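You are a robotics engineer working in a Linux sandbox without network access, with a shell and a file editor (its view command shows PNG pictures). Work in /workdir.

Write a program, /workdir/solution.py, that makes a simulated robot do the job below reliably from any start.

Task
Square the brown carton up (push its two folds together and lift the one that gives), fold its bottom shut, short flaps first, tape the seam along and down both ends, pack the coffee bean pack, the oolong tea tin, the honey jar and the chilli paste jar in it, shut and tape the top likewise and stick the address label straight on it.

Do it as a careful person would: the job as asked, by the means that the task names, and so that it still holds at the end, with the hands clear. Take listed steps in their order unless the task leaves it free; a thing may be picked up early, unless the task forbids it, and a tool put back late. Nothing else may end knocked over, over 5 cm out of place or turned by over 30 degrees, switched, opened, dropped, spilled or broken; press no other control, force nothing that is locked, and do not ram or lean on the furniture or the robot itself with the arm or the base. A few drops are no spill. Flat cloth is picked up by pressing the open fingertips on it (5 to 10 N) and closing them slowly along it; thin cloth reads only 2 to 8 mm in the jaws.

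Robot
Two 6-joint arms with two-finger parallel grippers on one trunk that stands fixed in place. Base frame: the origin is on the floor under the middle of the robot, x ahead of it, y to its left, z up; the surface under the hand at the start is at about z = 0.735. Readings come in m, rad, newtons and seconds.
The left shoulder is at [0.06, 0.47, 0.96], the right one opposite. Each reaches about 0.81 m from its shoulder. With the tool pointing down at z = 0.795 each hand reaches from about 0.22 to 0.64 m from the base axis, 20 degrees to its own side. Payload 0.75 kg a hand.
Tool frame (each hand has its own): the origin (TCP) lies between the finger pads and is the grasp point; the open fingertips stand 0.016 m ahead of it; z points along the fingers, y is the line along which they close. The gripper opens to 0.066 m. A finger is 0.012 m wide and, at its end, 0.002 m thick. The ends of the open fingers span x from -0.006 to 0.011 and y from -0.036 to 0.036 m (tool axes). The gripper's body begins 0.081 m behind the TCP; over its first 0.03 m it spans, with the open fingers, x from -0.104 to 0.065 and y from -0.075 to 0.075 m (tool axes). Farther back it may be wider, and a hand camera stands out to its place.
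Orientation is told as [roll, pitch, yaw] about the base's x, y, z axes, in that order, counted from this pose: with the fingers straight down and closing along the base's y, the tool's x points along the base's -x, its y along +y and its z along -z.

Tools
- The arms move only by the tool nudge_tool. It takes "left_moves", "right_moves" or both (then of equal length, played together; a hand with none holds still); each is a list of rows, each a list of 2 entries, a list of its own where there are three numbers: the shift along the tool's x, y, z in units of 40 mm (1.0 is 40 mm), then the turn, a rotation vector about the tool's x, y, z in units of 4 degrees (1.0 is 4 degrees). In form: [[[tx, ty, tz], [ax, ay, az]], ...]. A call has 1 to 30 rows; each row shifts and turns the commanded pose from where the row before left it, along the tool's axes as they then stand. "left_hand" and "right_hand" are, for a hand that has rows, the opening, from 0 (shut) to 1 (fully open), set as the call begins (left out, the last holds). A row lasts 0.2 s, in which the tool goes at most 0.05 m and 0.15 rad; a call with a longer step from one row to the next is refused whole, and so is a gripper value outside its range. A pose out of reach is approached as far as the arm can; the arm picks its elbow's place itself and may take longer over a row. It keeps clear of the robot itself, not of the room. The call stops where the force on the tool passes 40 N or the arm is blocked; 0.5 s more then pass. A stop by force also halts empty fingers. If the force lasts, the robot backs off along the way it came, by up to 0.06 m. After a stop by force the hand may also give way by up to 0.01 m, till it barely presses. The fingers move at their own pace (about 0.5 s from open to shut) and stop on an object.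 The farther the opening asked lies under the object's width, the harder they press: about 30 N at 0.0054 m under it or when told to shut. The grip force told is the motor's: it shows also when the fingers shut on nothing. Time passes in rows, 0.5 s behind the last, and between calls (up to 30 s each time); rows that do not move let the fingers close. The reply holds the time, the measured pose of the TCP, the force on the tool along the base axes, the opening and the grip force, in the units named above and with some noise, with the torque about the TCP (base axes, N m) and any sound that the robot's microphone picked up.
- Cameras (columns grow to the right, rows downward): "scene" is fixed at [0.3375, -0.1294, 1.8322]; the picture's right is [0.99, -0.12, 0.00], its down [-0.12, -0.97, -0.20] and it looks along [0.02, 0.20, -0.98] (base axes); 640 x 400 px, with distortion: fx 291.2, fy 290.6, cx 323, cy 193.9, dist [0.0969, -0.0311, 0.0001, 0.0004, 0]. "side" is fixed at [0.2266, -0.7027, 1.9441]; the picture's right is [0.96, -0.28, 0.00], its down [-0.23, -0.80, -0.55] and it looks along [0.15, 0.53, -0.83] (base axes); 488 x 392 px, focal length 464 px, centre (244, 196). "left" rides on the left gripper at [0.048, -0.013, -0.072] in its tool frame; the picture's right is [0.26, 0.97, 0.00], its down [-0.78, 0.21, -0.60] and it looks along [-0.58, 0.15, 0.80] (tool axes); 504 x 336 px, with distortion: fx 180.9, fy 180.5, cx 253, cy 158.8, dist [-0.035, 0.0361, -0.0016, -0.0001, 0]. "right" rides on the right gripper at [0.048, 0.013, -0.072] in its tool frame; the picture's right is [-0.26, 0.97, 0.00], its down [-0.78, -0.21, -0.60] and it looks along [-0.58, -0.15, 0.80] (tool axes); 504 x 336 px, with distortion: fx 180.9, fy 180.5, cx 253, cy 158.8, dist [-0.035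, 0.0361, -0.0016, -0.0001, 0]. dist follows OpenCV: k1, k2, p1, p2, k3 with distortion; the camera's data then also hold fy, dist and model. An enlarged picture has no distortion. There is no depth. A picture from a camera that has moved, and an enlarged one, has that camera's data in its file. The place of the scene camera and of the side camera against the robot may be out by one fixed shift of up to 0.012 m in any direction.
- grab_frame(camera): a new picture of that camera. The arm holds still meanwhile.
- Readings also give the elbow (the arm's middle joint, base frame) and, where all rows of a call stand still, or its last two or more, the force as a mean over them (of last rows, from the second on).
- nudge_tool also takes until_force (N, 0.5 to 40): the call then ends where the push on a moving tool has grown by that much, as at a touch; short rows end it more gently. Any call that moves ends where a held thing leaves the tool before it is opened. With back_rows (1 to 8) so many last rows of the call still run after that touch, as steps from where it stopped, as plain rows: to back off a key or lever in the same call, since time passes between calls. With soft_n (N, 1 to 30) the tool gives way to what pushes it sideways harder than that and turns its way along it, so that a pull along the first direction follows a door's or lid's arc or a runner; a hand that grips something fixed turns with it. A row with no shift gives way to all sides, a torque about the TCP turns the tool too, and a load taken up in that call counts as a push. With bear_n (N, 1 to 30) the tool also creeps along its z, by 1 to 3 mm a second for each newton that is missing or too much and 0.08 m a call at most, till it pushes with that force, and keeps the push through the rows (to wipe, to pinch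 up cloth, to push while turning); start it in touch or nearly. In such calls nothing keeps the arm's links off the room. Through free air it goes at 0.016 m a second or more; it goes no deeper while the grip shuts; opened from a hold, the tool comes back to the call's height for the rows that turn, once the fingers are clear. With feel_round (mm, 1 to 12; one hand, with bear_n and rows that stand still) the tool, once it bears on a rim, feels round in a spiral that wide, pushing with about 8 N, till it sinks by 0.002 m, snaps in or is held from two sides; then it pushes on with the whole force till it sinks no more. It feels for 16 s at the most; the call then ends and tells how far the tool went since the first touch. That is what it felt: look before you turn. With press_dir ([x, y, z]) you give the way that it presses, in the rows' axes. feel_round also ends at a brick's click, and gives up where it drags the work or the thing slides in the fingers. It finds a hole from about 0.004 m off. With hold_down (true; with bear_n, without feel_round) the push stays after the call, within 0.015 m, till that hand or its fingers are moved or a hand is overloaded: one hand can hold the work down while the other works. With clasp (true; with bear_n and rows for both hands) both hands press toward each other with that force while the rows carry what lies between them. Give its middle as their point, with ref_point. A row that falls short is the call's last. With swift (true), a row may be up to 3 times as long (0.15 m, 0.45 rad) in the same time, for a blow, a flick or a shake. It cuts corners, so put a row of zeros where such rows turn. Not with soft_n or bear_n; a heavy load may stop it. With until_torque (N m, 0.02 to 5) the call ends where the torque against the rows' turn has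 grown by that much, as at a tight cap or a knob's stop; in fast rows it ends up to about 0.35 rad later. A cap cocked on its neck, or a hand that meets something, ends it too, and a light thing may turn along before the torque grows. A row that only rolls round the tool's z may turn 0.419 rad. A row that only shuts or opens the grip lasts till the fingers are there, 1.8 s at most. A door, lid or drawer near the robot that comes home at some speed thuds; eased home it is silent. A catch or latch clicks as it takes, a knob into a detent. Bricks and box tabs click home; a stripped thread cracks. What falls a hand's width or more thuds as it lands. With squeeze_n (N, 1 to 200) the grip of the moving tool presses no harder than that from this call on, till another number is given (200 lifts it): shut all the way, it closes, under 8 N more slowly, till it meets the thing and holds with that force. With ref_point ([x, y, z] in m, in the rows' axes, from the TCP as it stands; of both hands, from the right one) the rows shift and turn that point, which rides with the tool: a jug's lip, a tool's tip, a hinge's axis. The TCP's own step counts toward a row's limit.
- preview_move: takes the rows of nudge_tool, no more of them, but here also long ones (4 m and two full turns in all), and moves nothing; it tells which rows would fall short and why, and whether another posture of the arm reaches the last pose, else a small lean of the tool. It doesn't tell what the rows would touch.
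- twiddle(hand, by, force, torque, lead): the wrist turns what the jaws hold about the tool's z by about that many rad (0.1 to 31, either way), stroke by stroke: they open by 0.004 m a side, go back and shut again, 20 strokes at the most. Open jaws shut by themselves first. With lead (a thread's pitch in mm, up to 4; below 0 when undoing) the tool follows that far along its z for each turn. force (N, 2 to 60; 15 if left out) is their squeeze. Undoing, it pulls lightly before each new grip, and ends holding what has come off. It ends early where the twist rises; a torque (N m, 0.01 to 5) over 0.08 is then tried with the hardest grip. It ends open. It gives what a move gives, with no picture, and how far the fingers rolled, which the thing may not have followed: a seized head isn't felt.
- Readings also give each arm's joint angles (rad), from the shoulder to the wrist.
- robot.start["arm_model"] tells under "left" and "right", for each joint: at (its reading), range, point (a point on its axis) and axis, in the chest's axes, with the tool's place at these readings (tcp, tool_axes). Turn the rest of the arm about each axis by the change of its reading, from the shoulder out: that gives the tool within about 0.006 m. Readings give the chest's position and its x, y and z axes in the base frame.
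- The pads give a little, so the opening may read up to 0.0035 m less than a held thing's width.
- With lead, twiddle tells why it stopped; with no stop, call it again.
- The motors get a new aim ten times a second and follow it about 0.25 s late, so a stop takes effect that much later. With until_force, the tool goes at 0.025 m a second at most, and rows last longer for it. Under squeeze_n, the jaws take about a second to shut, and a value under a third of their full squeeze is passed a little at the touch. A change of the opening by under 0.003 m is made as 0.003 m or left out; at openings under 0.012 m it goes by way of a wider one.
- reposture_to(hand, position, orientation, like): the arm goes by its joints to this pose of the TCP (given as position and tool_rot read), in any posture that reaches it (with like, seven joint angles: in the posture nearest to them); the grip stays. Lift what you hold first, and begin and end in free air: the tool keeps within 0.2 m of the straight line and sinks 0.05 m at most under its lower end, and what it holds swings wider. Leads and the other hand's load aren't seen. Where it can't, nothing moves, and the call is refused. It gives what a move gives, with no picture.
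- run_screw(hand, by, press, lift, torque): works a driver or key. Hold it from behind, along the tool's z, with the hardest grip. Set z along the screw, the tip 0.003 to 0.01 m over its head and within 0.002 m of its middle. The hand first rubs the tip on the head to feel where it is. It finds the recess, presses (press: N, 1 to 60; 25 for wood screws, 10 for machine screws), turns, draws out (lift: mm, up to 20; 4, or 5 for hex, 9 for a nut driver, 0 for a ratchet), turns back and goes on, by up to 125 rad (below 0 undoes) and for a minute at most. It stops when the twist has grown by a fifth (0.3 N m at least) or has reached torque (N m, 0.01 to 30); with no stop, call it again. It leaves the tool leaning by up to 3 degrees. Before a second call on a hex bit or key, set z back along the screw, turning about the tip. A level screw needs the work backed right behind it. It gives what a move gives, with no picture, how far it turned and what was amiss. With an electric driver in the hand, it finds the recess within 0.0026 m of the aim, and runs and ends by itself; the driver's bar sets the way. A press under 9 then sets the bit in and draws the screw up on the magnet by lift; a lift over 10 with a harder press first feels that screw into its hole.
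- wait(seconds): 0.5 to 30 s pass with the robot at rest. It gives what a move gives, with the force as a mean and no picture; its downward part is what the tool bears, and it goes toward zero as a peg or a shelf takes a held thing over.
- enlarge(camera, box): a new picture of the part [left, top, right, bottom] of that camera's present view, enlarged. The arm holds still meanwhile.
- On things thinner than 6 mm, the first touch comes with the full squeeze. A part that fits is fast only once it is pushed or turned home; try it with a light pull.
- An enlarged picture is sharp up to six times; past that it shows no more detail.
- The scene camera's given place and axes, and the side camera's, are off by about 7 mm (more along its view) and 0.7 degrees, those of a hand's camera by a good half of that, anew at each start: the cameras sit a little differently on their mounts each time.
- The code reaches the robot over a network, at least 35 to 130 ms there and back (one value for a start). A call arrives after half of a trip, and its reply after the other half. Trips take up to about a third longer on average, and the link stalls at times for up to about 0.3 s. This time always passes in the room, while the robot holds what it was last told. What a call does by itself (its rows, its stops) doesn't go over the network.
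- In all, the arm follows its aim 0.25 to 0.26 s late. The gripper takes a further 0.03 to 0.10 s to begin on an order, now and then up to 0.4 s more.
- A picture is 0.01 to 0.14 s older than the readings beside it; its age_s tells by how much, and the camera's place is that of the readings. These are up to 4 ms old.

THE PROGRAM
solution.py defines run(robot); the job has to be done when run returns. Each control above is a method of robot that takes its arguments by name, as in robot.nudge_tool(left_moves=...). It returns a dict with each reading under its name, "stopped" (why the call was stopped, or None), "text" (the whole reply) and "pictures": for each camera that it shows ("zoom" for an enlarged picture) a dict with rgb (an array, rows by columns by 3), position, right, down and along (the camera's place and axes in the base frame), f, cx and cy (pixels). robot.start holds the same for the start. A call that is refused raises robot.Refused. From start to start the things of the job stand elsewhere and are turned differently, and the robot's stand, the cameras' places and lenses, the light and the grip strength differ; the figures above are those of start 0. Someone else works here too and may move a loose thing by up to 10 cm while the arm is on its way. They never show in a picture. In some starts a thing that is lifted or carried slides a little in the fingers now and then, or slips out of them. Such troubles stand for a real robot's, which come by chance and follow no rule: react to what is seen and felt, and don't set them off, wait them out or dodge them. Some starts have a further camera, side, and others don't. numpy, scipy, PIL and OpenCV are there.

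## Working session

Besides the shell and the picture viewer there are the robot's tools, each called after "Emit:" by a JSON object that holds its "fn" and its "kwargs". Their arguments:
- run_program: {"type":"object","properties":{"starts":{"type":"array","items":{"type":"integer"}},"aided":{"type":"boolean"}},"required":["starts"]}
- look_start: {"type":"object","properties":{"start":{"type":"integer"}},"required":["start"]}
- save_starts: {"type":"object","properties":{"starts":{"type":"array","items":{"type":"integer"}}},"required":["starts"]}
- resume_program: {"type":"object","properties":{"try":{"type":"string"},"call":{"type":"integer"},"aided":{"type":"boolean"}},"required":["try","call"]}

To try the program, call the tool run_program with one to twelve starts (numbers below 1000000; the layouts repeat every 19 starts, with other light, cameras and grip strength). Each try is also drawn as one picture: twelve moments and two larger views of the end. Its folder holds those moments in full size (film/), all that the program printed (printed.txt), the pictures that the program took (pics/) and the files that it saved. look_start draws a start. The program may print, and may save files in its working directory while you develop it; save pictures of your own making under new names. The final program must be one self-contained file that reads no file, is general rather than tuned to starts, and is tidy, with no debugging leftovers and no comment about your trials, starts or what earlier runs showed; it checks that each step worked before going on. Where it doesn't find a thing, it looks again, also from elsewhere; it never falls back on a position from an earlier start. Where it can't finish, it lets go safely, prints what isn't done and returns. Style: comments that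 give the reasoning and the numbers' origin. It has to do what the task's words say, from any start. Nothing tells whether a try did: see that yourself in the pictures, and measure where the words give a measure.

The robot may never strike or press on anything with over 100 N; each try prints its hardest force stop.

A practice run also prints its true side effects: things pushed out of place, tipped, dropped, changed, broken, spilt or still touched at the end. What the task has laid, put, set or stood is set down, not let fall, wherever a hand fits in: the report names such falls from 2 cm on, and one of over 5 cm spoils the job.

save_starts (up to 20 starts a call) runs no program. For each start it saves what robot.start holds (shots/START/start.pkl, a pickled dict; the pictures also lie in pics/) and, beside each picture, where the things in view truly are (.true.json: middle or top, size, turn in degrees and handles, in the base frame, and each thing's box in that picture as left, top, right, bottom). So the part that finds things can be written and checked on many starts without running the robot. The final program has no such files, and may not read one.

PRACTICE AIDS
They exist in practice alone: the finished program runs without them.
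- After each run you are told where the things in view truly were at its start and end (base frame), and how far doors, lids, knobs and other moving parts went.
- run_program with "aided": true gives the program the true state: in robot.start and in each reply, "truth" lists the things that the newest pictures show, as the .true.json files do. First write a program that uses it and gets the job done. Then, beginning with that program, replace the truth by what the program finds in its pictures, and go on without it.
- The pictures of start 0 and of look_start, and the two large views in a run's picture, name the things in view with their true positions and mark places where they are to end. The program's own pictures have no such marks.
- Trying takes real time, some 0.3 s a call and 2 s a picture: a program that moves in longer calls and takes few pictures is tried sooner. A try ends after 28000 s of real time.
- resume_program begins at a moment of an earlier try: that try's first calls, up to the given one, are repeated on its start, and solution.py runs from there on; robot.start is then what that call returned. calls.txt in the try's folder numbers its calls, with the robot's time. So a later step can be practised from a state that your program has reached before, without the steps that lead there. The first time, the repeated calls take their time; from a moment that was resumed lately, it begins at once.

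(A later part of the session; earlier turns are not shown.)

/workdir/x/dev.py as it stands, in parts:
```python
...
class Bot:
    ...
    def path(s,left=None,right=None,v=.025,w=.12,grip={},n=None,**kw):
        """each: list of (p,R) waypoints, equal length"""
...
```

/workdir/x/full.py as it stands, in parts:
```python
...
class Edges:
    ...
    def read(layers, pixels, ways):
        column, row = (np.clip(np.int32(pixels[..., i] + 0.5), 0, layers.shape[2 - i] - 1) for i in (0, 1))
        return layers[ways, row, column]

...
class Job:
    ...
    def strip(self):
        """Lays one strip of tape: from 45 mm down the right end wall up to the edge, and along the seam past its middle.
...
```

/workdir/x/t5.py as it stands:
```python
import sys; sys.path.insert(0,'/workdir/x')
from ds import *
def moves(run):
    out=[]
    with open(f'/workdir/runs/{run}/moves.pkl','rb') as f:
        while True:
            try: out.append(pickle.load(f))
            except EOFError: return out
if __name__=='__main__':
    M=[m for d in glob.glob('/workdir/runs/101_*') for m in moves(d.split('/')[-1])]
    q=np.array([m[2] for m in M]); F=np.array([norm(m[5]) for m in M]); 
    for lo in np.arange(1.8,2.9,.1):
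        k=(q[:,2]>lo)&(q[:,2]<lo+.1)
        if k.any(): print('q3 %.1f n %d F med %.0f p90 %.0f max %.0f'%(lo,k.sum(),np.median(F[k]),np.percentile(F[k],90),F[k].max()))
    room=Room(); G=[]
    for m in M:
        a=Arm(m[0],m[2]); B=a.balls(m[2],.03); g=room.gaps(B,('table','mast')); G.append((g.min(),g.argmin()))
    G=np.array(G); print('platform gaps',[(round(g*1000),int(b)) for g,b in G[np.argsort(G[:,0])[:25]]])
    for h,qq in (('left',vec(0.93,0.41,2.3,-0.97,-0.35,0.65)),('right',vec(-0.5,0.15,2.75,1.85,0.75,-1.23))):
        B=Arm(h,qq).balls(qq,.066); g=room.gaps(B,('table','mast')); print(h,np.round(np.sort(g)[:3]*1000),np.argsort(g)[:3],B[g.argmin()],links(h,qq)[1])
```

```bash
cd /workdir && cat runs/123_start141/printed.txt | head -20; cat runs/123_start145/printed.txt | head; ls runs/123_start141 | head; wc -l runs/123_start141/calls.txt; sed -n 1,260p src/b_rig.py
```

```text
While trying to square the carton up: the right arm cannot reach along the way it needs
While trying to square the carton up: the right arm cannot reach along the way it needs
While trying to square the carton up: the right arm cannot reach along the way it needs
While trying to square the carton up: a hand has met something
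While trying to square the carton up: a hand has met something
Stopped: could not square the carton up. Not done: square the carton up; stand it bottom up; set it straight; fold the bottom's short flaps; fold the bottom's long flaps; tape the bottom's seam and one end; turn the carton round for the bottom's other end; tape the rest of the bottom's seam and that end; put the tape gun back in its place; lay it down; stand it on its bottom; spread its short flaps; spread its long flaps; pack the coffee bean pack; pack the oolong tea tin; pack the honey jar; pack the chilli paste jar; raise the top's long flaps; fold the top's short flaps; fold the top's long flaps; tape the top's seam and one end; turn the carton round for the top's other end; tape the rest of the top's seam and that end; put the tape gun back in its place; push the carton back for the label; lay the label on; smooth the label down.
While trying to fold the bottom's long flaps: the near flap jams on the short ones
While trying to fold the bottom's long flaps: there is no room or reach to move the carton
While trying to fold the bottom's long flaps: there is no room or reach to move the carton
While trying to fold the bottom's long flaps: there is no room or reach to move the carton
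Stopped: could not fold the bottom's long flaps. Not done: fold the bottom's long flaps; tape the bottom's seam and one end; turn the carton round for the bottom's other end; tape the rest of the bottom's seam and that end; put the tape gun back in its place; lay it down; stand it on its bottom; spread its short flaps; spread its long flaps; pack the coffee bean pack; pack the oolong tea tin; pack the honey jar; pack the chilli paste jar; raise the top's long flaps; fold the top's short flaps; fold the top's long flaps; tape the top's seam and one end; turn the carton round for the top's other end; tape the rest of the top's seam and that end; put the tape gun back in its place; push the carton back for the label; lay the label on; smooth the label down.
calls.txt
film
film.png
pics
printed.txt
solution.py
361 runs/123_start141/calls.txt


# -------------------------------------------------------------------- motion

# The soft joints come to rest short of their command: by their friction, against the way they last moved, and by
# their sag. Both are added to the command beforehand. The figures are command minus reading in free moves; at the
# shoulder they grow with the lever (m) on which the arm's weight hangs.
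FRICTION = vec(0.15, 0.5, 0.4, 0.1, 0.2, 0.1) * DEG
SAG = vec(0, 0, 0.2, 0, 0, 0) * DEG
FRICTION_PER_LEVER = vec(0, 1.4, 0, 0, 0, 0) * DEG
SAG_PER_LEVER = vec(0, 2.2, 0, 0, 0, 0) * DEG
STIFFNESS = vec(170, 140, 240, 52, 140, 13)     # N m/rad: the motors' torque over command minus reading
MAX_OPENING = 0.066
POINT = vec(0, 0, TIP)

# For planning, a hand is a set of balls [x, y, z, radius] in tool axes, after the task's figures and the hand cameras'
# pictures: one finger (counted from its pad), then the rail, the two camera housings, the motor and the wrist.
FINGER_BALLS = np.array([[0, 0.002, 0.012, 0.005], [0, 0.004, 0, 0.008], [0, 0.009, -0.02, 0.014],
                         [0, 0.014, -0.045, 0.02], [0, 0.016, -0.065, 0.022]])
HAND_BALLS = np.array([[0, y, -0.088, 0.026] for y in (-0.054, -0.018, 0.018, 0.054)] + [
    [0.05, 0, -0.08, 0.022], [-0.045, 0, -0.115, 0.025], [-0.082, 0, -0.125, 0.032],
    [0, 0, -0.125, 0.04], [0, 0, -0.165, 0.036], [0, 0, -0.2, 0.04]])
NO_BALLS = np.zeros((0, 4))


def hand_balls(opening):
    finger = FINGER_BALLS + vec(0, opening / 2, 0, 0)
    return np.r_[finger, finger * vec(1, -1, 1, 1), HAND_BALLS]


def balls_at(pose, balls):
    return np.c_[pose[0] + balls[:, :3] @ pose[1].T, balls[:, 3]]


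def ball_gap(a, b):
    return float((np.linalg.norm(a[:, None, :3] - b[None, :, :3], axis=2) - a[:, None, 3] - b[None, :, 3]).min())


class Room:
    """The things to keep clear of, by name. Each is a list of boxes: (pose, half sizes, radius of the upright edges)."""

    def __init__(self):
        self.things = {}
        self.put("table", BASE, (vec(0.6, 0, TABLE - 0.2), vec(0.8, 1.5, 0.2)))
        self.put("platform", BASE, (vec(-0.08, 0, 0.8), vec(0.258, 0.7, 0.088)))      # the plate that bears the arms
        self.put("mast", BASE, (vec(-0.2, 0, 1.2), vec(0.1, 0.2, 0.5)))

    def put(self, name, pose, *boxes):
        """Each box is (centre, half sizes) or (centre, half sizes, radius) in the frame of the pose."""
        self.things[name] = [((place(pose, centre), pose[1]), half, sum(radius)) for centre, half, *radius in boxes]

    def remove(self, *names):
        for name in names:
            self.things.pop(name, None)

    def gaps(self, balls, skip=()):
        """For balls of any array shape: the distance of each from the nearest thing."""
        out = np.inf
        for name, boxes in self.things.items():
            for (centre, axes), half, radius in boxes if name not in skip else ():
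                d = np.abs((balls[..., :3] - centre) @ axes) - half + vec(radius, radius, 0)
                beside = np.linalg.norm(np.maximum(d[..., :2], 0), axis=-1) + np.minimum(d[..., :2].max(-1), 0) - radius
                inside = np.minimum(np.maximum(beside, d[..., 2]), 0)
                out = np.minimum(out, np.hypot(np.maximum(beside, 0), np.maximum(d[..., 2], 0)) + inside)
        return out - balls[..., 3]

    def corners(self, *names):
        return [placed(pose, block(0, half)) for name in names for pose, half, _ in self.things.get(name, ())]


class Arm:
    """What is known of one arm. True joint angles are the readings plus `offset`."""

    def __init__(self, hand, reading):
        self.hand = hand
        self.offset = np.zeros(6)
        self.base = np.zeros(3)         # by how much the shoulder stands off its given place
        self.trim = np.zeros((6, 2))    # for each joint: the bias and the friction that it shows beyond the figures
        self.doubt = np.tile(np.diag([0.4 * DEG, 0.15 * DEG]) ** 2, (6, 1, 1))     # and their covariance
        self.load = NO_BALLS            # what the hand carries
        self.way_in = [reading]         # its goals since it last went through free air
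        self.restart(reading)

    def restart(self, reading):
        """At the start and after a stop the robot's commanded pose is the measured one."""
        self.goal = reading             # the joint readings that are aimed at
        self.command = forward(self.hand, reading)      # copy of the robot's commanded pose, from which its rows count
        self.way = np.zeros(6)          # -1..1 for each joint: the side of its friction that it leans on
        self.doubt[:, 0, 0] += (0.3 * DEG) ** 2

    def aim(self, q):
        """Makes q the goal and returns the pose to command for it."""
        self.way = np.clip(self.way + np.clip((q - self.goal) / (0.06 * DEG), -1, 1), -1, 1)
        self.doubt[:, 0, 0] += (0.07 * DEG) ** 2 * np.abs(q - self.goal).max() / DEG / 3
        self.goal = q
        elbow, wrist, (tcp, _) = links(self.hand, q)
        lever = (0.5 * elbow + 0.5 * wrist + 0.25 * tcp - 1.25 * SHOULDER[self.hand]) @ rot_z(SIGN[self.hand] * q[0])[:, 0]
        friction = FRICTION + FRICTION_PER_LEVER * lever + self.trim[:, 1]
        return forward(self.hand, q + friction * self.way - SAG - SAG_PER_LEVER * lever + self.trim[:, 0])

    def learn(self, reading, before):
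        """A Kalman step on the trim, from the joints that were sliding in a free move or fell short of their goal."""
        for j, miss in enumerate(np.clip(self.goal - reading, -1.5 * DEG, 1.5 * DEG)):
            way = self.way[j]
            if abs(way) == 1 and (miss * way > 0 or (reading[j] - before[j]) * way > 0.2 * DEG):
                seen = self.doubt[j] @ vec(1, way)
                gain = seen / (seen @ vec(1, way) + (0.12 * DEG) ** 2)
                self.trim[j] += gain * miss
                self.doubt[j] += np.diag([(0.08 * DEG) ** 2, 0]) - np.outer(gain, seen)

    def tool(self, q):
        """The true pose of the tool at the joint readings q."""
        return shifted(forward(self.hand, q + self.offset), self.base)

    def postures(self, pose):
        return [q - self.offset for q in postures(self.hand, shifted(pose, -self.base))]

    def solve(self, pose, near):
        """Joint readings for a true pose, in the posture nearest to `near`; None if there is none."""
        return min(self.postures(pose), key=lambda q: np.abs(q - near).sum(), default=None)

    def track(self, poses, start):
        """Joint readings along closely spaced poses; None where the arm cannot follow them without a jump."""
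        out = []
        for pose in poses:
            q = self.solve(pose, start)
            if q is None or slack(q) < 0.04 or np.abs(q - start).max() > 0.7:
                return None
            out.append(q)
            start = q
        return out

    @staticmethod
    def sweep(start, end):
        """Closely spaced joint readings from start to end, each joint turning its own way.

        Rows tell only the tool's pose, which does not fix the forearm's roll while the wrist is straight. So that roll
        waits there, the hand's roll standing in for it, and the straight wrist itself is stepped over in one row."""
        track = np.linspace(start, end, 400)
        share = np.cumsum(np.clip(np.abs(track[:, 4]) - 0.1, 0.001, 0.4))
        late = start[3] + (end[3] - start[3]) * (share - share[0]) / (share[-1] - share[0]) - track[:, 3]
        track += np.outer(late, vec(0, 0, 0, 1, 0, -1))
        kept = [start]
        for q in track[np.abs(track[:, 4]) > 0.045]:
            if np.abs(q - kept[-1]).max() > 0.085 or abs(q[4]) < 0.05 < abs(kept[-1][4]) or q[4] * kept[-1][4] < 0:
                kept.append(q)
        return np.array(kept[1:] + [end])

    def balls(self, q, opening):
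        """Hand, load and forearm at the joint readings q."""
        elbow, wrist, tool = links(self.hand, q + self.offset)
        forearm = [[*(wrist + (elbow - wrist) * t), 0.04] for t in (0.2, 0.4, 0.6, 0.8, 1.0)]
        return np.r_[balls_at(tool, np.r_[hand_balls(opening), self.load]), forearm] + [*self.base, 0]


class Rig:
    """Moves both arms in true coordinates and keeps the newest readings."""

    def __init__(self, robot):
        self.robot = robot
        self.room = Room()
        self.reading = robot.start
        self.arms = {hand: Arm(hand, self.joints(hand)) for hand in HANDS}
        self.before = {hand: self.joints(hand) for hand in HANDS}      # the joints before the last call
        self.trail = []                 # while something is held: the goals of the hands that hold it, since the grasp
        self.held = 0.0                 # and its width
        self.heard = ""                 # what the microphone has picked up

    def joints(self, hand):
        """The joint readings, made to agree with the TCP's position, which is read five times as finely."""
        q = np.delete(vec(*self.reading[hand + "_joint angles"]), 2)
        near = [p for p in postures(hand, (vec(*self.reading[hand + "_position"]), forward(hand, q)[1]))
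                if np.abs(p - q).max() < 2 * DEG]
        return near[0] if near else q

    def pose(self, hand):
        """Where the tool truly is."""
        return self.arms[hand].tool(self.joints(hand))

    def goal(self, hand):
        """Where the tool was last sent."""
        return self.arms[hand].tool(self.arms[hand].goal)

    def width(self, hand):
        return self.reading[hand + "_width"]

    def force(self, hand):
        return vec(*self.reading[hand + "_ft_force"])

    def send(self, commands, opening=None, **options):
        """Plays commanded poses as rows, 30 to a call. Returns False if the robot stopped or fell short."""
        commands = self.sample(commands, 0.048, 0.145, {hand: self.arms[hand].command for hand in commands})
        count = len(next(iter(commands.values())))
        for first in range(0, count, 30):
            call = dict(options)
            for hand, poses in commands.items():
                arm, rows = self.arms[hand], []
                for pose in poses[first:first + 30]:
                    shift, turn = compose(invert(arm.command), pose)
                    rows.append([(shift / 0.04).tolist(), (rotvec(turn) / (4 * DEG)).tolist()])
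                    arm.command = pose
                call[hand + "_moves"] = rows
                if opening and hand in opening:
                    call[hand + "_hand"] = float(np.clip(opening[hand] / MAX_OPENING, 0, 1))
            self.before.update({hand: self.joints(hand) for hand in commands})
            self.reading = self.robot.nudge_tool(**call)
            log_move(self, commands)  # DEV
            self.heard += " ".join(line for line in self.reading["text"].splitlines() if line.startswith("heard"))
            if self.reading["stopped"] or "out of reach" in self.reading["text"]:
                for hand in commands:
                    self.arms[hand].restart(self.joints(hand))
                if "left the tool" in str(self.reading["stopped"]):
                    raise Slip("a thing has slipped out of the fingers")
                return False
        return True

    def follow(self, tracks, opening=None, **options):
        """Plays tracks of joint readings."""
        if self.trail and set(self.trail[0]) <= set(tracks):
            self.trail += [dict(zip(self.trail[0], goals)) for goals in zip(*(tracks[hand] for hand in self.trail[0]))]
        for hand, track in tracks.items():
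            self.arms[hand].way_in += list(track)
        return self.send({hand: [self.arms[hand].aim(q) for q in track] for hand, track in tracks.items()},
                         opening, **options)

    def sample(self, routes, step, turn, starts=None):
        """Cuts routes (lists of poses, equally long for both hands) into steps that the hands take together."""
        out = {hand: [starts[hand] if starts else self.goal(hand)] for hand in routes}
        for i in range(len(next(iter(routes.values())))):
            legs = {hand: (out[hand][-1], route[i]) for hand, route in routes.items()}
            n = int(np.ceil(max(max(norm(b[0] - a[0]) / step, norm(rotvec(a[1].T @ b[1])) / turn, 0.5)
                                for a, b in legs.values())))
            for hand, (a, b) in legs.items():
                out[hand] += [between(a, b, (k + 1) / n) for k in range(n)]
        return {hand: poses[1:] for hand, poses in out.items()}

    def plan(self, hand, route, roll=None):
        """The track of joint readings along a route, or None. Of two wrist postures with slack, the nearer is taken.

        With `roll`, the track has to begin with the forearm's roll within a good quarter turn of that."""
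        arm = self.arms[hand]
        poses = route[:1] + self.sample({hand: route[1:]}, 0.03, 0.15, {hand: route[0]})[hand]
        tracks = [arm.track(poses, q) for q in arm.postures(route[0]) if roll is None or abs(q[3] - roll) < 1.75]
        return max((t for t in tracks if t), default=None,
                   key=lambda t: min(0.3, *map(slack, t)) - 0.02 * np.abs(t[0] - arm.goal).sum())

    def move(self, routes, step=0.025, turn=0.11, opening=None, **options):
        """Takes one or both tools in straight lines through the given poses; step and turn are per 0.2 s row."""
        routes = {hand: route if isinstance(route, list) else [route] for hand, route in routes.items()}
        tracks = {}
        for hand, poses in self.sample(routes, step, turn).items():
            tracks[hand] = self.arms[hand].track(poses, self.arms[hand].goal)
            if tracks[hand] is None:
                raise Trouble(f"the {hand} arm cannot reach along the way it needs")
        if not self.follow(tracks, opening, **options):
            raise Stop("a hand has met something")

    def swivel(self, shifts):
        """Makes small level shifts with the first joint alone: the tools slide sideways too, but keep their height."""
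        tracks = {}
```

```bash
cd /workdir && sed -n 260,512p src/b_rig.py
```

```text
        tracks = {}
        for hand, shift in shifts.items():
            per_radian = SIGN[hand] * np.cross(Z, self.goal(hand)[0] - SHOULDER[hand]) @ unit(shift)
            tracks[hand] = [self.arms[hand].goal + np.eye(6)[0] * t * norm(shift) / per_radian for t in (0.25, 0.5, 0.75, 1)]
        return self.follow(tracks)

    def pressing(self, hand, pose, force):
        """The pose to aim at so that the fingertips, which are held at `pose`, push with that force."""
        q = self.arms[hand].solve(pose, self.arms[hand].goal)
        if q is None:
            return pose
        tips = np.array([place(forward(hand, q + change), POINT) for change in np.eye(7, 6) * 1e-4])
        levers = (tips[:6] - tips[6]) / 1e-4
        return shifted(pose, levers @ force / STIFFNESS @ levers)

    def miss(self, hand, point=POINT):
        """From where that point of the tool was sent to where it is."""
        return place(self.pose(hand), point) - place(self.goal(hand), point)

    def settle(self, *hands, point=POINT, within=0.0015, rounds=4):
        """In free air: learns from what is left between goal and reading, and works it off at that point of the tool.

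        A hand that still misses by 4 mm leans on something. What it has learnt is then dropped, and False returned."""
        trims = {hand: self.arms[hand].trim.copy() for hand in hands}
        for left in range(rounds, -1, -1):
            tracks = {}
            for hand in hands:
                arm, q = self.arms[hand], self.joints(hand)
                arm.learn(q, self.before[hand])
                self.before[hand] = q
                if left and (np.abs(self.miss(hand, point)) > within).any():
                    miss = arm.goal - q
                    arm.way = np.where(np.abs(miss) > 0.07 * DEG, np.sign(miss), 0.5 * arm.way)
                    tracks[hand] = [arm.goal] * 2
            if not tracks or not self.follow(tracks):
                break
            hands = tuple(tracks)
        held = [hand for hand in trims if norm(self.miss(hand, point)) > 0.004]
        for hand in held:
            self.arms[hand].trim = trims[hand]
        return not held

    def grip(self, opening, rows=3, **options):
        """Sets the openings (m) while the arms stand still."""
        return self.send({hand: [self.arms[hand].command] * rows for hand in opening}, opening, **options)

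    def take(self, hands, width, squeeze=200):
        """Shuts hands on a thing of that width. The pads give by 3.5 mm; shut on nothing, they read 0."""
        self.grip({hand: 0 for hand in hands}, 3 if squeeze == 200 else 6, squeeze_n=squeeze)
        self.trail, self.held = [{hand: self.arms[hand].goal for hand in hands}], width
        self.check_hold()

    def holds(self, hand):
        return max(self.held - 0.006, min(self.held, 0.001)) <= self.width(hand) < self.held + 0.005

    def check_hold(self):
        if not all(map(self.holds, self.trail[0])):
            raise Slip("the fingers do not hold what they should")

    def release(self, opening):
        hands, self.trail = self.trail[0], []
        self.grip({hand: opening for hand in hands}, squeeze_n=200)

    def retrace(self):
        """Takes what is held back the way it came, to where it was picked up."""
        trail, hands = self.trail, self.trail[0]
        here = np.argmin([sum(np.abs(goals[hand] - self.arms[hand].goal).sum() for hand in hands) for goals in trail])
        self.follow({hand: [goals[hand] for goals in trail[here::-1]] for hand in hands})

    def back_out(self):
        """Takes empty hands out from among the things by the way they came in, till they have 25 mm of room."""
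        tracks = {}
        for hand, arm in self.arms.items():
            off = np.abs(np.array(arm.way_in) - arm.goal).sum(1)
            way = arm.way_in[np.argmax(off < off.min() + 0.02)::-1]
            count = np.argmax(np.r_[self.gaps(hand, way, HANDS)[:-1] > 0.025, True])
            if count:
                tracks[hand] = way[:count + 1]
        if tracks:
            rows = max(map(len, tracks.values()))
            self.follow({hand: track + track[-1:] * (rows - len(track)) for hand, track in tracks.items()})
        for arm in self.arms.values():
            arm.way_in = [arm.goal]

    def swing(self, hand, q, point=None):
        """Goes evenly by the joints to the joint readings q: unlike a straight move, this can pass the straight wrist.

        With a `point` of the tool, the first three joints bend the way so that this point goes in a flat arc."""
        arm = self.arms[hand]
        for bend in (0.12, 0.25, 0.4):
            track = list(arm.sweep(arm.goal, q))
            if point is not None:
                line = np.linspace(place(arm.tool(arm.goal), point), place(arm.tool(q), point), len(track) + 1)[1:]
                for p, target, t in zip(track, line, np.linspace(0, np.pi, len(track) + 1)[1:]):
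                    target = target + Z * 0.025 * np.sin(t)
                    p[:3] = least_squares(lambda x: place(arm.tool(np.r_[x, p[3:]]), point) - target, p[:3]).x
            if self.joints(hand)[4] * q[4] < 0:
                # Rows tell only the tool's pose, not which way the wrist is to bend. A short move by the joints does.
                before = [p for p in track if p[4] * q[4] < 0 and abs(p[4]) > bend]
                across, *track = [p for p in track if p[4] * q[4] > 0 and abs(p[4]) > bend] + [q, q]
                if before and not self.follow({hand: before}) and self.reading["stopped"]:
                    break
                self.reposture(hand, across)
            if self.joints(hand)[4] * q[4] > 0 and self.follow({hand: track}) and np.abs(self.joints(hand) - q).max() < 0.3:
                return
            if self.reading["stopped"]:
                break
            arm.goal = self.joints(hand)
        raise Stop(f"the {hand} arm does not get into the posture it needs")

    def reposture(self, hand, q):
        arm = self.arms[hand]
        pose = arm.aim(q)
        try:
            self.reading = self.robot.reposture_to(
                hand=hand, position=pose[0].tolist(), like=np.insert(q, 2, 0.0).tolist(),
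                orientation=Rotation.from_matrix(pose[1] @ DOWN).as_euler("xyz").tolist())
        except self.robot.Refused:
            P("   !! REFUSED reposture", hand, q, self.joints(hand), sys.exc_info()[1])  # DEV
            return
        log_move(self, [hand], 'reposture' if np.abs(self.joints(hand) - q).max() > .15 else None)  # DEV
        arm.command = pose
        if self.reading["stopped"]:
            arm.restart(self.joints(hand))
            raise Stop(f"the {hand} arm has met something")

    # ------------------------------------------------------------ planning

    def gaps(self, hand, track, skip=(), opening=None):
        """For each posture of a track: how far the arm is from the room's things and, unless skipped, the other arm."""
        opening = self.width(hand) if opening is None else opening
        balls = np.array([self.arms[hand].balls(q, opening) for q in track])
        gaps = self.room.gaps(balls, skip).min(axis=1)
        other = other_hand(hand)
        if other not in skip:
            there = self.arms[other].balls(self.arms[other].goal, self.width(other))
            gaps = np.minimum(gaps, [ball_gap(b, there) for b in balls])
        return gaps

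    def arm_balls(self, hand, q=None):
        """Balls that cover a whole arm and its load in a picture."""
        arm = self.arms[hand]
        q = self.joints(hand) if q is None else q
        elbow, wrist, _ = links(hand, q + arm.offset)
        limbs = np.r_[np.linspace(wrist, elbow, 9), np.linspace(elbow, SHOULDER[hand], 9)]
        return np.r_[arm.balls(q, self.width(hand)), np.c_[limbs, [0.045] * 18]] + vec(0, 0, 0, 0.006)

    def withdraw(self, hand):
        """Draws a hand straight out from among the things, till it has 25 mm of room, by the way with the most room."""
        arm, pose = self.arms[hand], self.goal(hand)
        if self.gaps(hand, [arm.goal])[0] > 0.025:
            return
        back, out = -pose[1][:, 2], Y * SIDE[hand]
        best = -np.inf, None
        for way, rows in product((Z, back, Z + back, Z + out, Z + back + out, Z - X), (2, 4, 6, 8)):
            track = arm.track([shifted(pose, unit(way) * 0.016 * (row + 1)) for row in range(rows)], arm.goal)
            if track:
                lack = np.minimum(self.gaps(hand, track) - 0.03, 0)
                best = max(best, (lack.sum() + 8 * lack[-1] - 0.0005 * rows, track), key=lambda pair: pair[0])
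        if best[1]:
            self.follow({hand: best[1]})

    def merit(self, hand, route, skip=(), opening=None, roll=None):
        """(merit, track) of a route. 1 is 0.22 rad of slack and 12 mm of room or more; under 0 it does not work."""
        track = self.plan(hand, route, roll)
        if track is None:
            return -9.0, None
        return min(min(map(slack, track)) / 0.22, self.gaps(hand, track, skip, opening).min() / 0.012, 1.0), track

    def best(self, options, routes_of, skip=(), opening=None, enough=1.0):
        """(merit, choice) of the first option whose routes ({hand: poses}) are good enough, else of the best one.

        The choice is the option with its routes and tracks; None if even the best comes over 5 mm into a thing."""
        best = -0.4, None
        for option in options:
            routes, tracks, worst = routes_of(option), {}, 1.0
            for hand, route in routes.items():
                if worst > best[0]:
                    merit, tracks[hand] = self.merit(hand, route, tuple(skip) + tuple(routes), opening)
                    worst = min(worst, merit)
            if worst > best[0]:
                best = worst, (option, routes, tracks)
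            if worst >= enough:
                break
        return best

    def choose(self, options, routes_of, what, skip=(), opening=None):
        best = self.best(options, routes_of, skip, opening)
        log_choice(what, best)  # DEV
        if best[1] is None:
            raise Trouble(f"there is no room or reach to {what}")
        return best[1]

    def travel(self, hand, q, skip=()):
        """Takes a hand through free air to the joint readings q: straight if it can, else by the joints and round."""
        arm = self.arms[hand]
        start, end = self.goal(hand), arm.tool(q)
        ends = self.gaps(hand, [arm.goal, q], skip)

        def margin(track):
            # 30 mm of room are wanted, less near an end that has less itself.
            at = np.array([arm.tool(p)[0] for p in track])
            wanted = np.minimum(0.03, np.minimum(ends[0] + 0.3 * np.linalg.norm(at - start[0], axis=1),
                                                 ends[1] + 0.3 * np.linalg.norm(at - end[0], axis=1)))
            return (self.gaps(hand, track, skip) - wanted).min()

        line = arm.track(self.sample({hand: [end]}, 0.035, 0.12)[hand], arm.goal)
        if line and np.abs(line[-1] - q).max() < 0.01 and min(map(slack, line)) > min(0.2, slack(q), slack(arm.goal)) - 0.02 \
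                and margin(line) > -0.004:
            if self.follow({hand: line}):
                return
            if self.reading["stopped"]:
                raise Stop(f"the {hand} arm has met something")
        best = -0.02, None
        for stops in self.detours(hand, q):
            legs = zip([arm.goal] + stops, stops)
            value = margin([p for a, b in legs for p in arm.sweep(a, b)])
            if value > best[0]:
                best = value, stops
            if value > -0.004:
                break
        if best[1] is None:
            raise Trouble(f"the {hand} arm finds no free way")
        for stop in best[1]:
            self.swing(hand, stop)

    def detours(self, hand, q):
        """Lists of stops that end at q, the short ones first: none, then over the start, over the end and over both."""
        arm = self.arms[hand]

        def over(p):
            pose = arm.tool(p)
            home = unit((SHOULDER[hand] - pose[0]) * vec(1, 1, 0))
            found = [arm.solve(shifted(pose, Z * up + home * back), p)
                     for up, back in ((0.08, 0), (0.08, 0.08), (0.16, 0.05), (0.16, 0.15), (0.25, 0.05), (0.25, 0.15), (0.04, 0.2))]
            return [f for f in found if f is not None and slack(f) > 0.04]

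        first, last = over(arm.goal), over(q)
        ways = [[q]] + [[p, q] for p in first + last] + [[a, b, q] for a in first for b in last]
        return sorted(ways, key=lambda way: len(way) + np.abs(np.diff([arm.goal] + way, axis=0))[:, :3].sum())

    def enter(self, options, routes_of, what, skip=(), opening=None):
        """Chooses among routes and takes the hands to their first poses; returns the option and its routes."""
        option, routes, tracks = self.choose(options, routes_of, what, skip, opening)
        for hand in routes:
            self.withdraw(hand)
            self.arms[hand].way_in = [self.arms[hand].goal]
        if opening is not None and any(abs(self.width(hand) - opening) > 0.004 for hand in routes):
            self.grip({hand: opening for hand in routes}, rows=1)
        for hand, track in tracks.items():
            self.travel(hand, track[0])
            self.arms[hand].way_in = [track[0]]
        return option, routes
```

```bash
cd /workdir && cat x/mv.py; python3 x/mv.py 123_start141 108 361 | cut -c1-170 | head -130
```

```text
"mv.py RUN first last : the moves of these calls (counted among the logged nudges)"
import sys; sys.path.insert(0,'/workdir/x')
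from t5 import *
run=sys.argv[1]; a,b=map(int,sys.argv[2:4])
calls=[l.split() for l in open(f'/workdir/runs/{run}/calls.txt')]
M=moves(run)
if len(M[0])>8:
    for m in M:
        if a<=m[8]<=b:
            p,R=forward(m[0],m[3]); e=forward(m[0],m[2])[0]-p
            print(m[8],m[0][0],np.round(p,3),'z',np.round(R[:,2],2),'e',np.round(e*1000).astype(int),'F',np.round(m[5]).astype(int),'w',m[9])
else:
    # old logs: locate by pose
    r=min(records(f'/workdir/runs/{run}'),key=lambda r:abs(r['n']-a)); 
    i=min(range(len(M)),key=lambda i:norm(forward(M[i][0],M[i][2])[0]-r['tools'][M[i][0]][0])+0 if M[i][0]=='left' else 9)
    off={h:r['tools'][h][0]-forward(h,r['q'][h])[0] for h in HANDS}
    ck=pickle.load(open(f'/workdir/runs/{run}/ck_ready.pkl','rb'))[0].rig.arms
    i=min(range(len(M)),key=lambda i:np.abs(M[i][2]+ck['left'].offset-r['q']['left']).sum()+np.abs(M[min(i+1,len(M)-1)][2]+ck['right'].offset-r['q']['right']).sum() if M[i][0]=='left' else 99)
    for m in M[i:i+b]:
        p,R=ck[m[0]].tool(m[3]); e=ck[m[0]].tool(m[2])[0]-p
        print(m[0][0],np.round(place((p,R),POINT),3),'z',np.round(R[:,2],2),'y',np.round(R[:,1],2),'e',np.round(e*1000).astype(int),'F',np.round(m[5]).astype(int))Traceback (most recent call last):
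  File "/workdir/x/mv.py", line 6, in <module>
    M=moves(run)
  File "/workdir/x/t5.py", line 5, in moves
    with open(f'/workdir/runs/{run}/moves.pkl','rb') as f:
         ~~~~^^^^^^^^^^^^^^^^^^^^^^^^^^^^^^^^^^^^^^^
FileNotFoundError: [Errno 2] No such file or directory: '/workdir/runs/123_start141/moves.pkl'
```

```bash
cd /workdir && sed -n 108,361p runs/123_start141/calls.txt | cut -c1-140 | awk 'NR<=6'; grep -n -i "stop\|grab\|enlarge" runs/123_start141/calls.txt | awk -F: '$1>107' | cut -c1-110 | tr '\n' ';' | cut -c1-3500; ls runs/123_start141/pics | tail -60 | tr '\n' ' '
```

```text
108 209.3 s enlarge
109 215.6 s enlarge
110 221.2 s nudge_tool
111 225.2 s nudge_tool
112 230.2 s nudge_tool
113 230.3 s enlarge
108:108 209.3 s enlarge;109:109 215.6 s enlarge;113:113 230.3 s enlarge;120:120 240.9 s enlarge;128:128 261.4 s enlarge;155:155 305.2 s enlarge;159:159 318.9 s enlarge;168:168 332.7 s enlarge;171:171 342.9 s enlarge;177:177 350.3 s enlarge;181:181 363.2 s enlarge;189:189 372.9 s enlarge;195:195 383.0 s enlarge;212:212 416.0 s enlarge;218:218 437.7 s enlarge;227:227 448.4 s enlarge;230:230 454.7 s enlarge;236:236 462.2 s enlarge;240:240 474.9 s enlarge;246:246 482.5 s enlarge;250:250 489.3 s enlarge;268:268 524.2 s enlarge;274:274 546.7 s enlarge;283:283 557.9 s enlarge;286:286 562.9 s enlarge;293:293 571.9 s enlarge;300:300 589.3 s enlarge;328:328 636.3 s enlarge;333:333 662.4 s enlarge;344:344 686.6 s enlarge;348:348 711.6 s enlarge;360:360 737.2 s enlarge;
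138_zoom.json 138_zoom.png 146_zoom.json 146_zoom.png 156_zoom.json 156_zoom.png 186_zoom.json 186_zoom.png 190_zoom.json 190_zoom.png 200_zoom.json 200_zoom.png 204_zoom.json 204_zoom.png 210_zoom.json 210_zoom.png 215_zoom.json 215_zoom.png 223_zoom.json 223_zoom.png 230_zoom.json 230_zoom.png 248_zoom.json 248_zoom.png 255_zoom.json 255_zoom.png 264_zoom.json 264_zoom.png 268_zoom.json 268_zoom.png 274_zoom.json 274_zoom.png 278_zoom.json 278_zoom.png 285_zoom.json 285_zoom.png 289_zoom.json 289_zoom.png 308_zoom.json 308_zoom.png 315_zoom.json 315_zoom.png 324_zoom.json 324_zoom.png 327_zoom.json 327_zoom.png 335_zoom.json 335_zoom.png 342_zoom.json 342_zoom.png 372_zoom.json 372_zoom.png 377_zoom.json 377_zoom.png 389_zoom.json 389_zoom.png 394_zoom.json 394_zoom.png 406_zoom.json 406_zoom.png 
```

```bash
cd /workdir && grep -a -n "SET\|FLAT\|PUSH\|SLIDE\|FIT\|MORE\|MISHAP" runs/124_start141/log.txt runs/124_start145/log.txt | cut -c1-190 | sed 's/runs\/124_start//'
```

```text
141/log.txt:25:   FIT [-0.0076] -0.4
141/log.txt:26:   SLIDE [-15. -20.   0.] 12 [0.0109]
141/log.txt:30:   FIT [0.0054] 0.08
141/log.txt:33:   SET [-0.1 -1.5] 378.3 [-1.7 -0.3  0.1] [-0.7 -0.5 -0.1] [ 2. -1. -3.] [-2. -4. -0.]
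141/log.txt:34:   FLAT 368.0 [ 1.5  5.4 -0.2] [ 4.7 -5.  -0.2] [ 3.  7. -1.] [ 1. -7.  1.]
141/log.txt:35:   PUSH 12 -1.1 364.6 [-2.7  4.7  0.5] [  8.4 -16.5  -6.8] [-11.  15.  19.] [  1. -15.  -1.]
141/log.txt:41:   FIT [0.002] 0.16
141/log.txt:48:   MORE 0.0 1.6
141/log.txt:57:   MORE 0.0 0.4
145/log.txt:25:   FIT [0.012] 1.0
145/log.txt:28:   SET [ 1.  -1.5] 377.8 [0.9 0.5 0.4] [-1.1  0.8  0.4] [ 3.  0. -2.] [ 0.  0. -3.]
145/log.txt:29:   FLAT 364.8 [3.  5.4 0.9] [ 4.7 -1.7  4.7] [ 4.  5. -4.] [ 0. -5. -2.]
145/log.txt:30:   PUSH 12 -0.0 341.3 [ 0.3 -1.2  1.6] [0.8 0.2 1.8] [-3.  1.  2.] [-0.  0. -3.]
145/log.txt:35:   FIT [0.012] 1.0
145/log.txt:38:   SET [ 0.6 -2.7] 378.0 [0.6 0.1 1.1] [-1.2  0.2  0.5] [ 0. -0. -2.] [ 4.  4. -3.]
145/log.txt:39:   FLAT 367.2 [4.1 4.9 1.3] [ 2.8 -4.3 -0.1] [ 0.  5. -2.] [ 2. -2. -1.]
145/log.txt:40:   PUSH 12 -0.4 366.7 [5.3 9.8 1.4] [  7.2 -16.1 -11.8] [-5. 13. 11.] [ -1. -15.  -2.]
145/log.txt:41:   PUSH 17 2.3 364.0 [ 6.9 14.8 -0.4] [  8.4 -18.1  -8.7] [ 1. 15. -2.] [ -2. -15.  -2.]
145/log.txt:47:   FIT [0.012] 1.0
145/log.txt:54:   MORE 0.0 2.3
```

```bash
cd /workdir && python3 - <<'E'
import glob,re,os
rows=[]
for f in sorted(glob.glob('runs/*_start*/log.txt'),key=lambda f:int(os.path.basename(os.path.dirname(f)).split('_')[0])):
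    n=int(f.split('/')[1].split('_')[0])
    if n<95: continue
    t=open(f,errors='ignore').read()
    sets=t.split('   SET ')[1:]
    if not sets: continue
    out=[]
    for s in sets:
        L=s.split('\n')
        r=L[0].split(']')[0].strip('[ ')
        flat=[l for l in L[:8] if 'FLAT' in l]
        push=[l for l in L[:10] if l.startswith('   PUSH')]
        fl=flat[0].split()[1] if flat else '?'
        out.append(f"[{' '.join(r.split())}] {fl} "+'/'.join(p.split()[3] for p in push))
    print(f.split('/')[1],len(sets),t.count('   MORE'),t.count('   SLIDE'),' | '.join(out)[:200])
E
```

```text
095_start9 1 0 1 [1.4 -1.8] 367.5 366.4/363.0
095_start10 2 0 0 [1.4 -1.] 367.5 366.0/364.5/364.8/365.1/365.6/366.2 | [1.3 -2.1] 367.2 364.2
095_start16 1 0 1 [2.1 -1.6] 366.9 363.4
095_start13 1 0 0 [1.3 -2.3] 366.2 362.6
095_start3 1 0 1 [1.2 -1.3] 367.9 364.3
095_start6 1 0 2 [0.1 -1.2] 367.7 365.0
096_start9 1 0 1 [1.3 -1.7] 367.8 366.1/363.3
096_start6 1 0 3 [-0.1 -2.4] 367.2 366.4/365.9/362.7
096_start3 1 0 1 [1.6 -1.] 367.9 367.9/364.3
096_start13 1 0 0 [1.1 -2.4] 366.0 362.9
097_start16 1 0 1 [1.8 -1.5] 366.8 363.5
097_start7 1 0 0 [1. -1.5] 367.3 363.4
097_start9 1 0 1 [1.3 -1.5] 369.8 366.9
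097_start3 1 0 1 [1.3 -1.3] 367.5 363.5
097_start0 1 0 0 [1.3 -0.7] 366.9 364.2
097_start6 1 0 3 [-0.4 -2.7] 366.7 366.3/363.6
098_start3 1 0 1 [1.4 -1.] 367.4 363.4
098_start0 1 0 0 [1.7 -0.3] 367.9 363.8
098_start6 1 0 2 [0.2 -2.4] 367.8 367.0/363.8
098_start2 1 0 2 [1.6 -1.4] 366.5 365.6/362.6
098_start16 1 0 1 [1.9 -1.8] 366.5 362.6
098_start9 1 0 1 [1.4 -1.5] 367.5 366.3/362.8
099_start6 1 0 2 [0. -2.6] 367.1 363.8
099_start0 1 1 0 [1.4 -0.5] 367.0 363.2
099_start9 1 1 1 [1.3 -1.6] 367.5 366.3/363.2
099_start3 1 1 1 [1.4 -1.3] 367.6 363.6
099_start2 1 1 3 [1.4 -1.5] 366.7 362.7
099_start16 1 1 1 [2.1 -1.7] 366.8 362.9
100_start1 1 1 0 [0.9 -2.] 365.7 361.0
100_start9 1 1 1 [1.6 -1.6] 367.3 366.3/362.8
100_start7 1 1 0 [1. -1.5] 366.7 363.3
100_start6 1 1 3 [-0.3 -2.7] 367.3 365.3/363.7
100_start16 1 1 1 [2.2 -1.7] 367.0 363.3
100_start2 1 1 2 [1.2 -1.3] 368.7 366.8/364.5
100_start0 1 1 0 [1.6 -0.6] 367.2 362.9
100_start3 1 1 1 [1.1 -1.1] 367.5 364.2
101_start16 1 1 1 [2.1 -1.6] 366.6 365.8/363.5
101_start1 1 2 0 [0.7 -2.1] 365.5 361.8
101_start6 1 0 1 [0.1 -2.4] 367.4 363.3
101_start7 1 1 0 [1.1 -1.4] 367.3 363.3
101_start0 1 2 0 [1.6 -0.6] 366.9 364.9/363.7
101_start3 1 2 1 [0.9 -1.1] 367.6 364.1
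101_start2 1 0 2 [2.4 -2.] 365.7 365.1/361.4
101_start9 1 1 1 [1.4 -1.7] 367.6 366.3/363.1
102_start47 1 2 1 [1.3 -1.8] 368.6 366.1
102_start51 1 3 0 [1. -2.3] 367.8 364.5
102_start45 1 2 0 [0.2 -1.4] 367.0 362.9
102_start44 1 1 3 [0.3 -2.4] 366.8 364.1
102_start48 2 1 0 [1.4 -1.4] 367.8 367.2/367.3/367.3/365.8/367.6/367.5 | [1.2 -2.3] 367.7 364.5
102_start46 1 2 1 [0.8 -1.5] 366.8 363.7
102_start40 1 2 1 [1.1 -1.3] 367.6 366.9/364.0
102_start42 1 2 1 [1.5 -1.8] 367.2 366.2/363.3
102_start56 1 2 2 [0.8 -2.4] 367.4 363.2
102_start49 1 2 0 [0.6 -2.] 367.9 365.7/363.4
102_start53 1 1 1 [0.8 -0.5] 367.1 363.8
105_start43 1 2 0 [1. -1.] 367.8 362.3
105_start41 1 2 1 [1.8 -1.3] 366.2 362.2
105_start45 1 2 0 [0.5 -1.5] 367.3 363.1
105_start49 1 2 0 [0.8 -1.7] 368.2 366.9/363.3
105_start56 1 2 1 [1.2 -2.4] 367.4 363.4
105_start51 1 3 0 [0.5 -2.] 367.9 363.9
105_start40 1 2 1 [1.3 -1.3] 368.3 367.2/366.9/364.7
105_start46 1 2 1 [0.8 -1.6] 367.0 364.6
105_start47 1 2 1 [1.6 -1.8] 368.2 367.0/363.9
107_start78 1 2 1 [0.9 -1.6] 367.3 366.2/363.5
107_start77 1 1 0 [0.7 -1.8] 367.8 364.0
107_start90 1 2 0 [0.5 -1.4] 368.2 364.4
107_start86 1 2 0 [1.6 -1.2] 368.3 365.2
107_start92 1 2 1 [1.8 -2.] 366.8 362.1
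107_start91 1 2 1 [0.9 -0.9] 367.4 363.6
107_start82 1 2 2 [-0.1 -2.4] 365.5 364.3/362.4
107_start89 1 2 0 [0.6 -2.1] 368.2 364.3
107_start85 1 1 1 [1. -1.9] 367.3 365.9/363.4
107_start83 1 2 0 [0.5 -1.3] 368.2 364.5
107_start84 1 2 1 [1.6 -1.5] 367.9 364.8
124_start141 1 2 1 [-0.1 -1.5] 368.0 364.6
124_start145 2 1 0 [1. -1.5] 364.8 341.3 | [0.6 -2.7] 367.2 366.7/364.0
```

```bash
cd /workdir && cat dry; cat x/dry.py 2>/dev/null | head -120; grep -n "def slack" -A8 src/a_math.py; cat x/devtools.py | head -120
```

```text
#!/bin/bash
# dry START... : kinematic dry run of the current sources; logs in /tmp/dry/START/log.txt (START>=19: crossed layouts)
export D=$(mktemp -d); (cd /workdir; python3 build.py -; cp x/full.py $D)
one() { mkdir -p /tmp/dry/$1; cd /tmp/dry/$1; rm -f *; DRY=1 OMP_NUM_THREADS=1 python3 -c "
import sys,time,os; sys.path.insert(0,'$D'); import full
t=time.time(); f=full.Fake($1); full.go(full.new_job(f),None,os.environ.get('LAST'))
low=[' '.join(l.split()[1:]) for l in open('log.txt') if 'CHOICE' in l and ' 1.0 ' not in l]
low=[l.split(' (')[0] for l in low]; low=[l for l in low if min(float(w) for w in l.split() if '.' in w)<float(os.environ.get('LOW',.5))]
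print('layout $1 sim %d s cpu %d s'%(f.rows*.2,time.time()-t),'; '.join(low))" 2>&1 | tail -${T:-4} | cut -c1-${C:-250}; }
export -f one; printf '%s\n' "$@" | xargs -P2 -I{} bash -c 'one {}'
211:def slack(q):
212-    """How far (rad) a posture is from the joints' ends, the stretched elbow and the straight (singular) wrist."""
213-    return float(min((q - JOINT_LOW).min(), (JOINT_HIGH - q).min(), q[2] - 0.36, abs(q[4]) - 0.1))
# appended after the sources in dev builds
import resource,pickle,json,os,time,sys,glob,copy,traceback
np.set_printoptions(precision=4,suppress=True,linewidth=190)
_LOG=None
QUIET=[True]
DRY=bool(os.environ.get('DRY'))
def P(*a):
    global _LOG
    if _LOG is None: _LOG=open('log.txt','a')
    print(*a,file=_LOG,flush=True)
def log_move(rig,hands,tag=None):
    r=rig.reading
    if not DRY and not r['stopped'] and 'out of reach' not in r['text']:
        with open('moves.pkl','ab') as f:
            for h in hands: a=rig.arms[h]; pickle.dump((h,a.command,rig.joints(h),a.goal,a.way,rig.force(h),vec(*r[h+'_ft_torque']),len(a.load),rig.robot.n,rig.width(h)),f)
    extra=[l for l in r['text'].split('\n') if not l.startswith(('time','left_','right_','chest','left joints','right joints','stops so far')) and l]
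    if tag: extra.append(tag)
    if QUIET[0] and not extra: return
    if extra and all(e.startswith('heard') for e in extra) and QUIET[0]: P(f'   #{rig.robot.n}',*extra); return
    for h in hands:
        (p,R),(gp,gR)=rig.pose(h),rig.goal(h)
        P(f"#{rig.robot.n} t={r['time']} {h[0]} {np.round(gp,3)} e{np.round((p-gp)*1000).astype(int)} r{np.round(rotvec(R@gR.T)/DEG,1)} F{rig.force(h)} w{r[h+'_width']} {r[h+'_finger_force']} q{np.round(rig.joints(h),2)}")
    if extra: P('   !!',[f.name for f in traceback.extract_stack()[:-1] if f.name in Job.__dict__ or f.name in('travel','swing','settle')][-3:],extra)
_M=[1]
def log_choice(what,best): _M[0]=best[0]; P('   CHOICE',what,round(best[0],2),best[1] and np.round(best[1][0],3) if isinstance(best[1] and best[1][0],float) else str(best[1] and (tuple(np.round(best[1][0][1:],3)) if isinstance(best[1][0],Opening) else best[1][0])).replace('np.float64',''))
FRAME=[0,0,0]
def mine(t):
    t=dict(t); R=rot_z(FRAME[0]*DEG); f=lambda p:[round(float(v),4) for v in R@vec(*p)+vec(FRAME[1],FRAME[2],0)]
    for k in('centre','pivot','top'):
        if k in t: t[k]=f(t[k])
    if 'handles' in t: t['handles']=[f(p) for p in t['handles']]
    if 'yaw' in t: t['yaw']=round(t['yaw']+FRAME[0],1)
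    return t
class Counted:
    def __init__(s,robot,n=0): s._r=robot; s.n=n; s.start=robot.start; s.Refused=robot.Refused; s.truth={}; s._t(robot.start)
    def _t(s,r):
        if r.get('truth'): s.truth={t['name'].replace('brown carton ',''):mine(t) for t in r['truth']}
    def __getattr__(s,k):
        f=getattr(s._r,k)
        def g(**kw):
            r=f(**kw); s.n+=1; s._t(r); return r
        return g
def truths(start):
    tr={}
    for f in glob.glob(f'/workdir/shots/{start%19}/pics/*.true.json')+glob.glob(f'/workdir/shots/{start%19+19}/pics/*.true.json'):
        d=json.load(open(f))
        for t in (d if isinstance(d,list) else d.get('things',d)): tr[t['name']]=t
    return {n:mine(t) for n,t in tr.items()}
def true_pose(T,name):
    "pose in my conventions of gun, label, flat carton, goods"
    t=T.get({'gun':'red tape gun','label':'address label','carton':'brown carton'}.get(name,name))
    if not t: return None
    c=vec(*t['centre']); R=rot_z((t['yaw']+(90 if name in('label','carton') else 0))*DEG)
    if name=='gun': return c-R@vec(-.036,-.0095,0),R
    if name=='carton': return vec(*(c+R@vec(0,-.075,0))[:2],TABLE+FLAT[2]),R
    return (c,R) if name=='label' else (c-Z*GOODS[name][2]/2,R)
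def true_carton(T,guess):
    "the true carton in the frame nearest to the guess, and which flaps were listed"
    th=next((T[n]['now'] if n!='back wall' else 180-T[n]['now'] for n in('left wall','right wall','back wall') if n in T),90-guess.skew)*DEG
    up=vec(np.cos(th),0,np.sin(th))*WIDE
    loc={'brown carton':-up,'back wall':up,'left wall':-X*LONG,'right wall':X*LONG}
    for e,s in(('bottom',-1),('top',1)):
        for n,p in(('front',Y*s*.051-up),('back',Y*s*.051+up),('left',vec(-LONG,s*.046,0)),('right',vec(LONG,s*.046,0))): loc[f'{n} {e} flap']=p
    names=[n for n in loc if n in T]
    A=np.array([loc[n] for n in names]);B=np.array([T[n]['pivot' if 'flap' in n else 'centre'] for n in names])
    if len(A)<3 or np.linalg.svd(A-A.mean(0))[1][1]<.02: return None,None
    R=Rotation.align_vectors(B-B.mean(0),A-A.mean(0))[0].as_matrix(); c=B.mean(0)-R@A.mean(0)
    axes=min((np.c_[np.cross(R[:,0]*a,R[:,1]*b),R[:,0]*a,R[:,1]*b] for a in(1,-1) for b in(1,-1)),key=lambda m:norm(rotvec(m.T@guess.top[1])))
    d=axes.T@R@up; ang=[list(guess.upper),list(guess.lower)]; known=np.zeros((2,4),bool)
    for n in names:
        if 'flap' in n:
            p=axes.T@R@loc[n]; e=int(p[2]<0); i=(0 if p[0]>0 else 1) if n[0] in 'fb' else (2 if p[1]>0 else 3); ang[e][i]=round(T[n]['now'],1); known[e,i]=True
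    return Carton((c+axes[:,2]*HALF_HIGH,axes),np.arctan2(-d[1]*np.sign(d[0]),abs(d[0]))/DEG,tuple(ang[0]),tuple(ang[1])),known
def show(c):
    z=c.top[1][:,2]
    return f"{np.round(c.top[0],3)} yaw {heading(c.top[1][:,1])/DEG-90:.1f} tilt {np.arccos(np.clip(z[2],-1,1))/DEG:.0f} skew {c.skew:.0f} up {np.round(c.upper).astype(int)} low {np.round(c.lower).astype(int)}"
def gunpose(rig,grasp,hand='right'):
    "grasp (tool in gun frame) refitted from the truth"
    g=rig.robot.truth.get('red tape gun')
    if not g: P('   (no gun truth)'); return grasp
    tool=rig.pose(hand)
    def mk(x): return grasp[0]+vec(x[0],0,x[1]),rot_y(x[2])@grasp[1]@rot(vec(x[3],0,x[4]))
    def res(x):
        G=compose(tool,invert(mk(x)))
        return np.r_[place(G,vec(-.036,-.0095,0))-g['centre'],place(G,vec(-.128,-.026,0))-g['handles'][0],x[:2]*.2,x[3:]*.01]
    f=least_squares(res,np.zeros(5)); out=mk(f.x); z=out[1][:,2]
    P('   GUN phi',round(np.arctan2(z[0],-z[2])/DEG,1),'at',out[0],'wobble',np.round(f.x[3:]/DEG,1),'res',np.round(f.fun[:6]*1000),'w',rig.width(hand))
    return out
def pack_view(v):
    v=copy.copy(v); v.hidden=np.packbits(v.hidden>0); v.rgb=cv2.imencode('.jpg',v.rgb,[cv2.IMWRITE_JPEG_QUALITY,96,cv2.IMWRITE_JPEG_SAMPLING_FACTOR,cv2.IMWRITE_JPEG_SAMPLING_FACTOR_444])[1]; return v
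def records(path):
    out=[]
    with open(path+'/rec.pkl','rb') as f:
        while True:
            try: out.append(pickle.load(f))
            except EOFError: return out
def unpack(r):
    v=copy.copy(r['view']); v.rgb=cv2.imdecode(v.rgb,1); n=v.rgb.shape[:2]
    v.hidden=np.unpackbits(v.hidden)[:n[0]*n[1]].reshape(n) if hasattr(v,'hidden') else np.zeros(n,np.uint8); return v
class Recording:
    "mix-in: notes, records and checkpoints"
    step=''
    def record(s,kind,name,view,**more):
        rig=s.rig; T=rig.robot.truth; true,known=true_carton(T,s.carton) if T else (None,None)
        r=dict(kind=kind,name=name,step=s.step,n=rig.robot.n,view=pack_view(view),T=T,guess=s.carton,true=true,known=known,at=dict(s.at),wood=s.wood,
               tools={h:rig.pose(h) for h in HANDS},q={h:rig.joints(h)+rig.arms[h].offset for h in HANDS},w={h:rig.width(h) for h in HANDS},load=len(rig.arms['right'].load),**more)
        with open('rec.pkl','ab') as f: pickle.dump(r,f)
        return r
    def carton_view(s): return s.cameras.zoom(place(s.carton.top,-Z*.04),.24)
    def note(s,tag,skew=None):
        if DRY: return
        rig=s.rig; r=s.record('note',tag,s.carton_view()); t=f"   > #{rig.robot.n} {tag}: "+(show(r['true']) if r['true'] else '?')
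        if tag.startswith('label') and 'address label' in r['T']: l=r['T']['address label']; t+=f" label {l['centre']} {l['yaw']} {l['tilt']} {l['foot_top_z']}"
        if s.step in [n.split()[0] for n in GOODS]: t+=str([(l['centre'],l['yaw'],l['tilt']) for n,l in r['T'].items() if n.startswith(s.step)])
        P(t,*[np.round(rig.miss(h)*1000).astype(int) for h in HANDS],[rig.width(h) for h in HANDS])
        if skew is not None and r['true'] and abs(r['true'].skew-skew)>15: raise Trouble('DEV: not opened')
    def stage(s,name):
        if DRY: return
        job=s.job; rb=s.rig.robot; s.rig.robot=None; ed,s.edges=s.edges,None
        pickle.dump((job,rb.n,list(FRAME)),open(f'ck_{name}.pkl','wb')); s.rig.robot=rb; s.edges=ed; P('CK',name,rb.n,'t',s.rig.reading['time'],'MB',resource.getrusage(0).ru_maxrss//1024,'cpu',round(time.process_time()))
```

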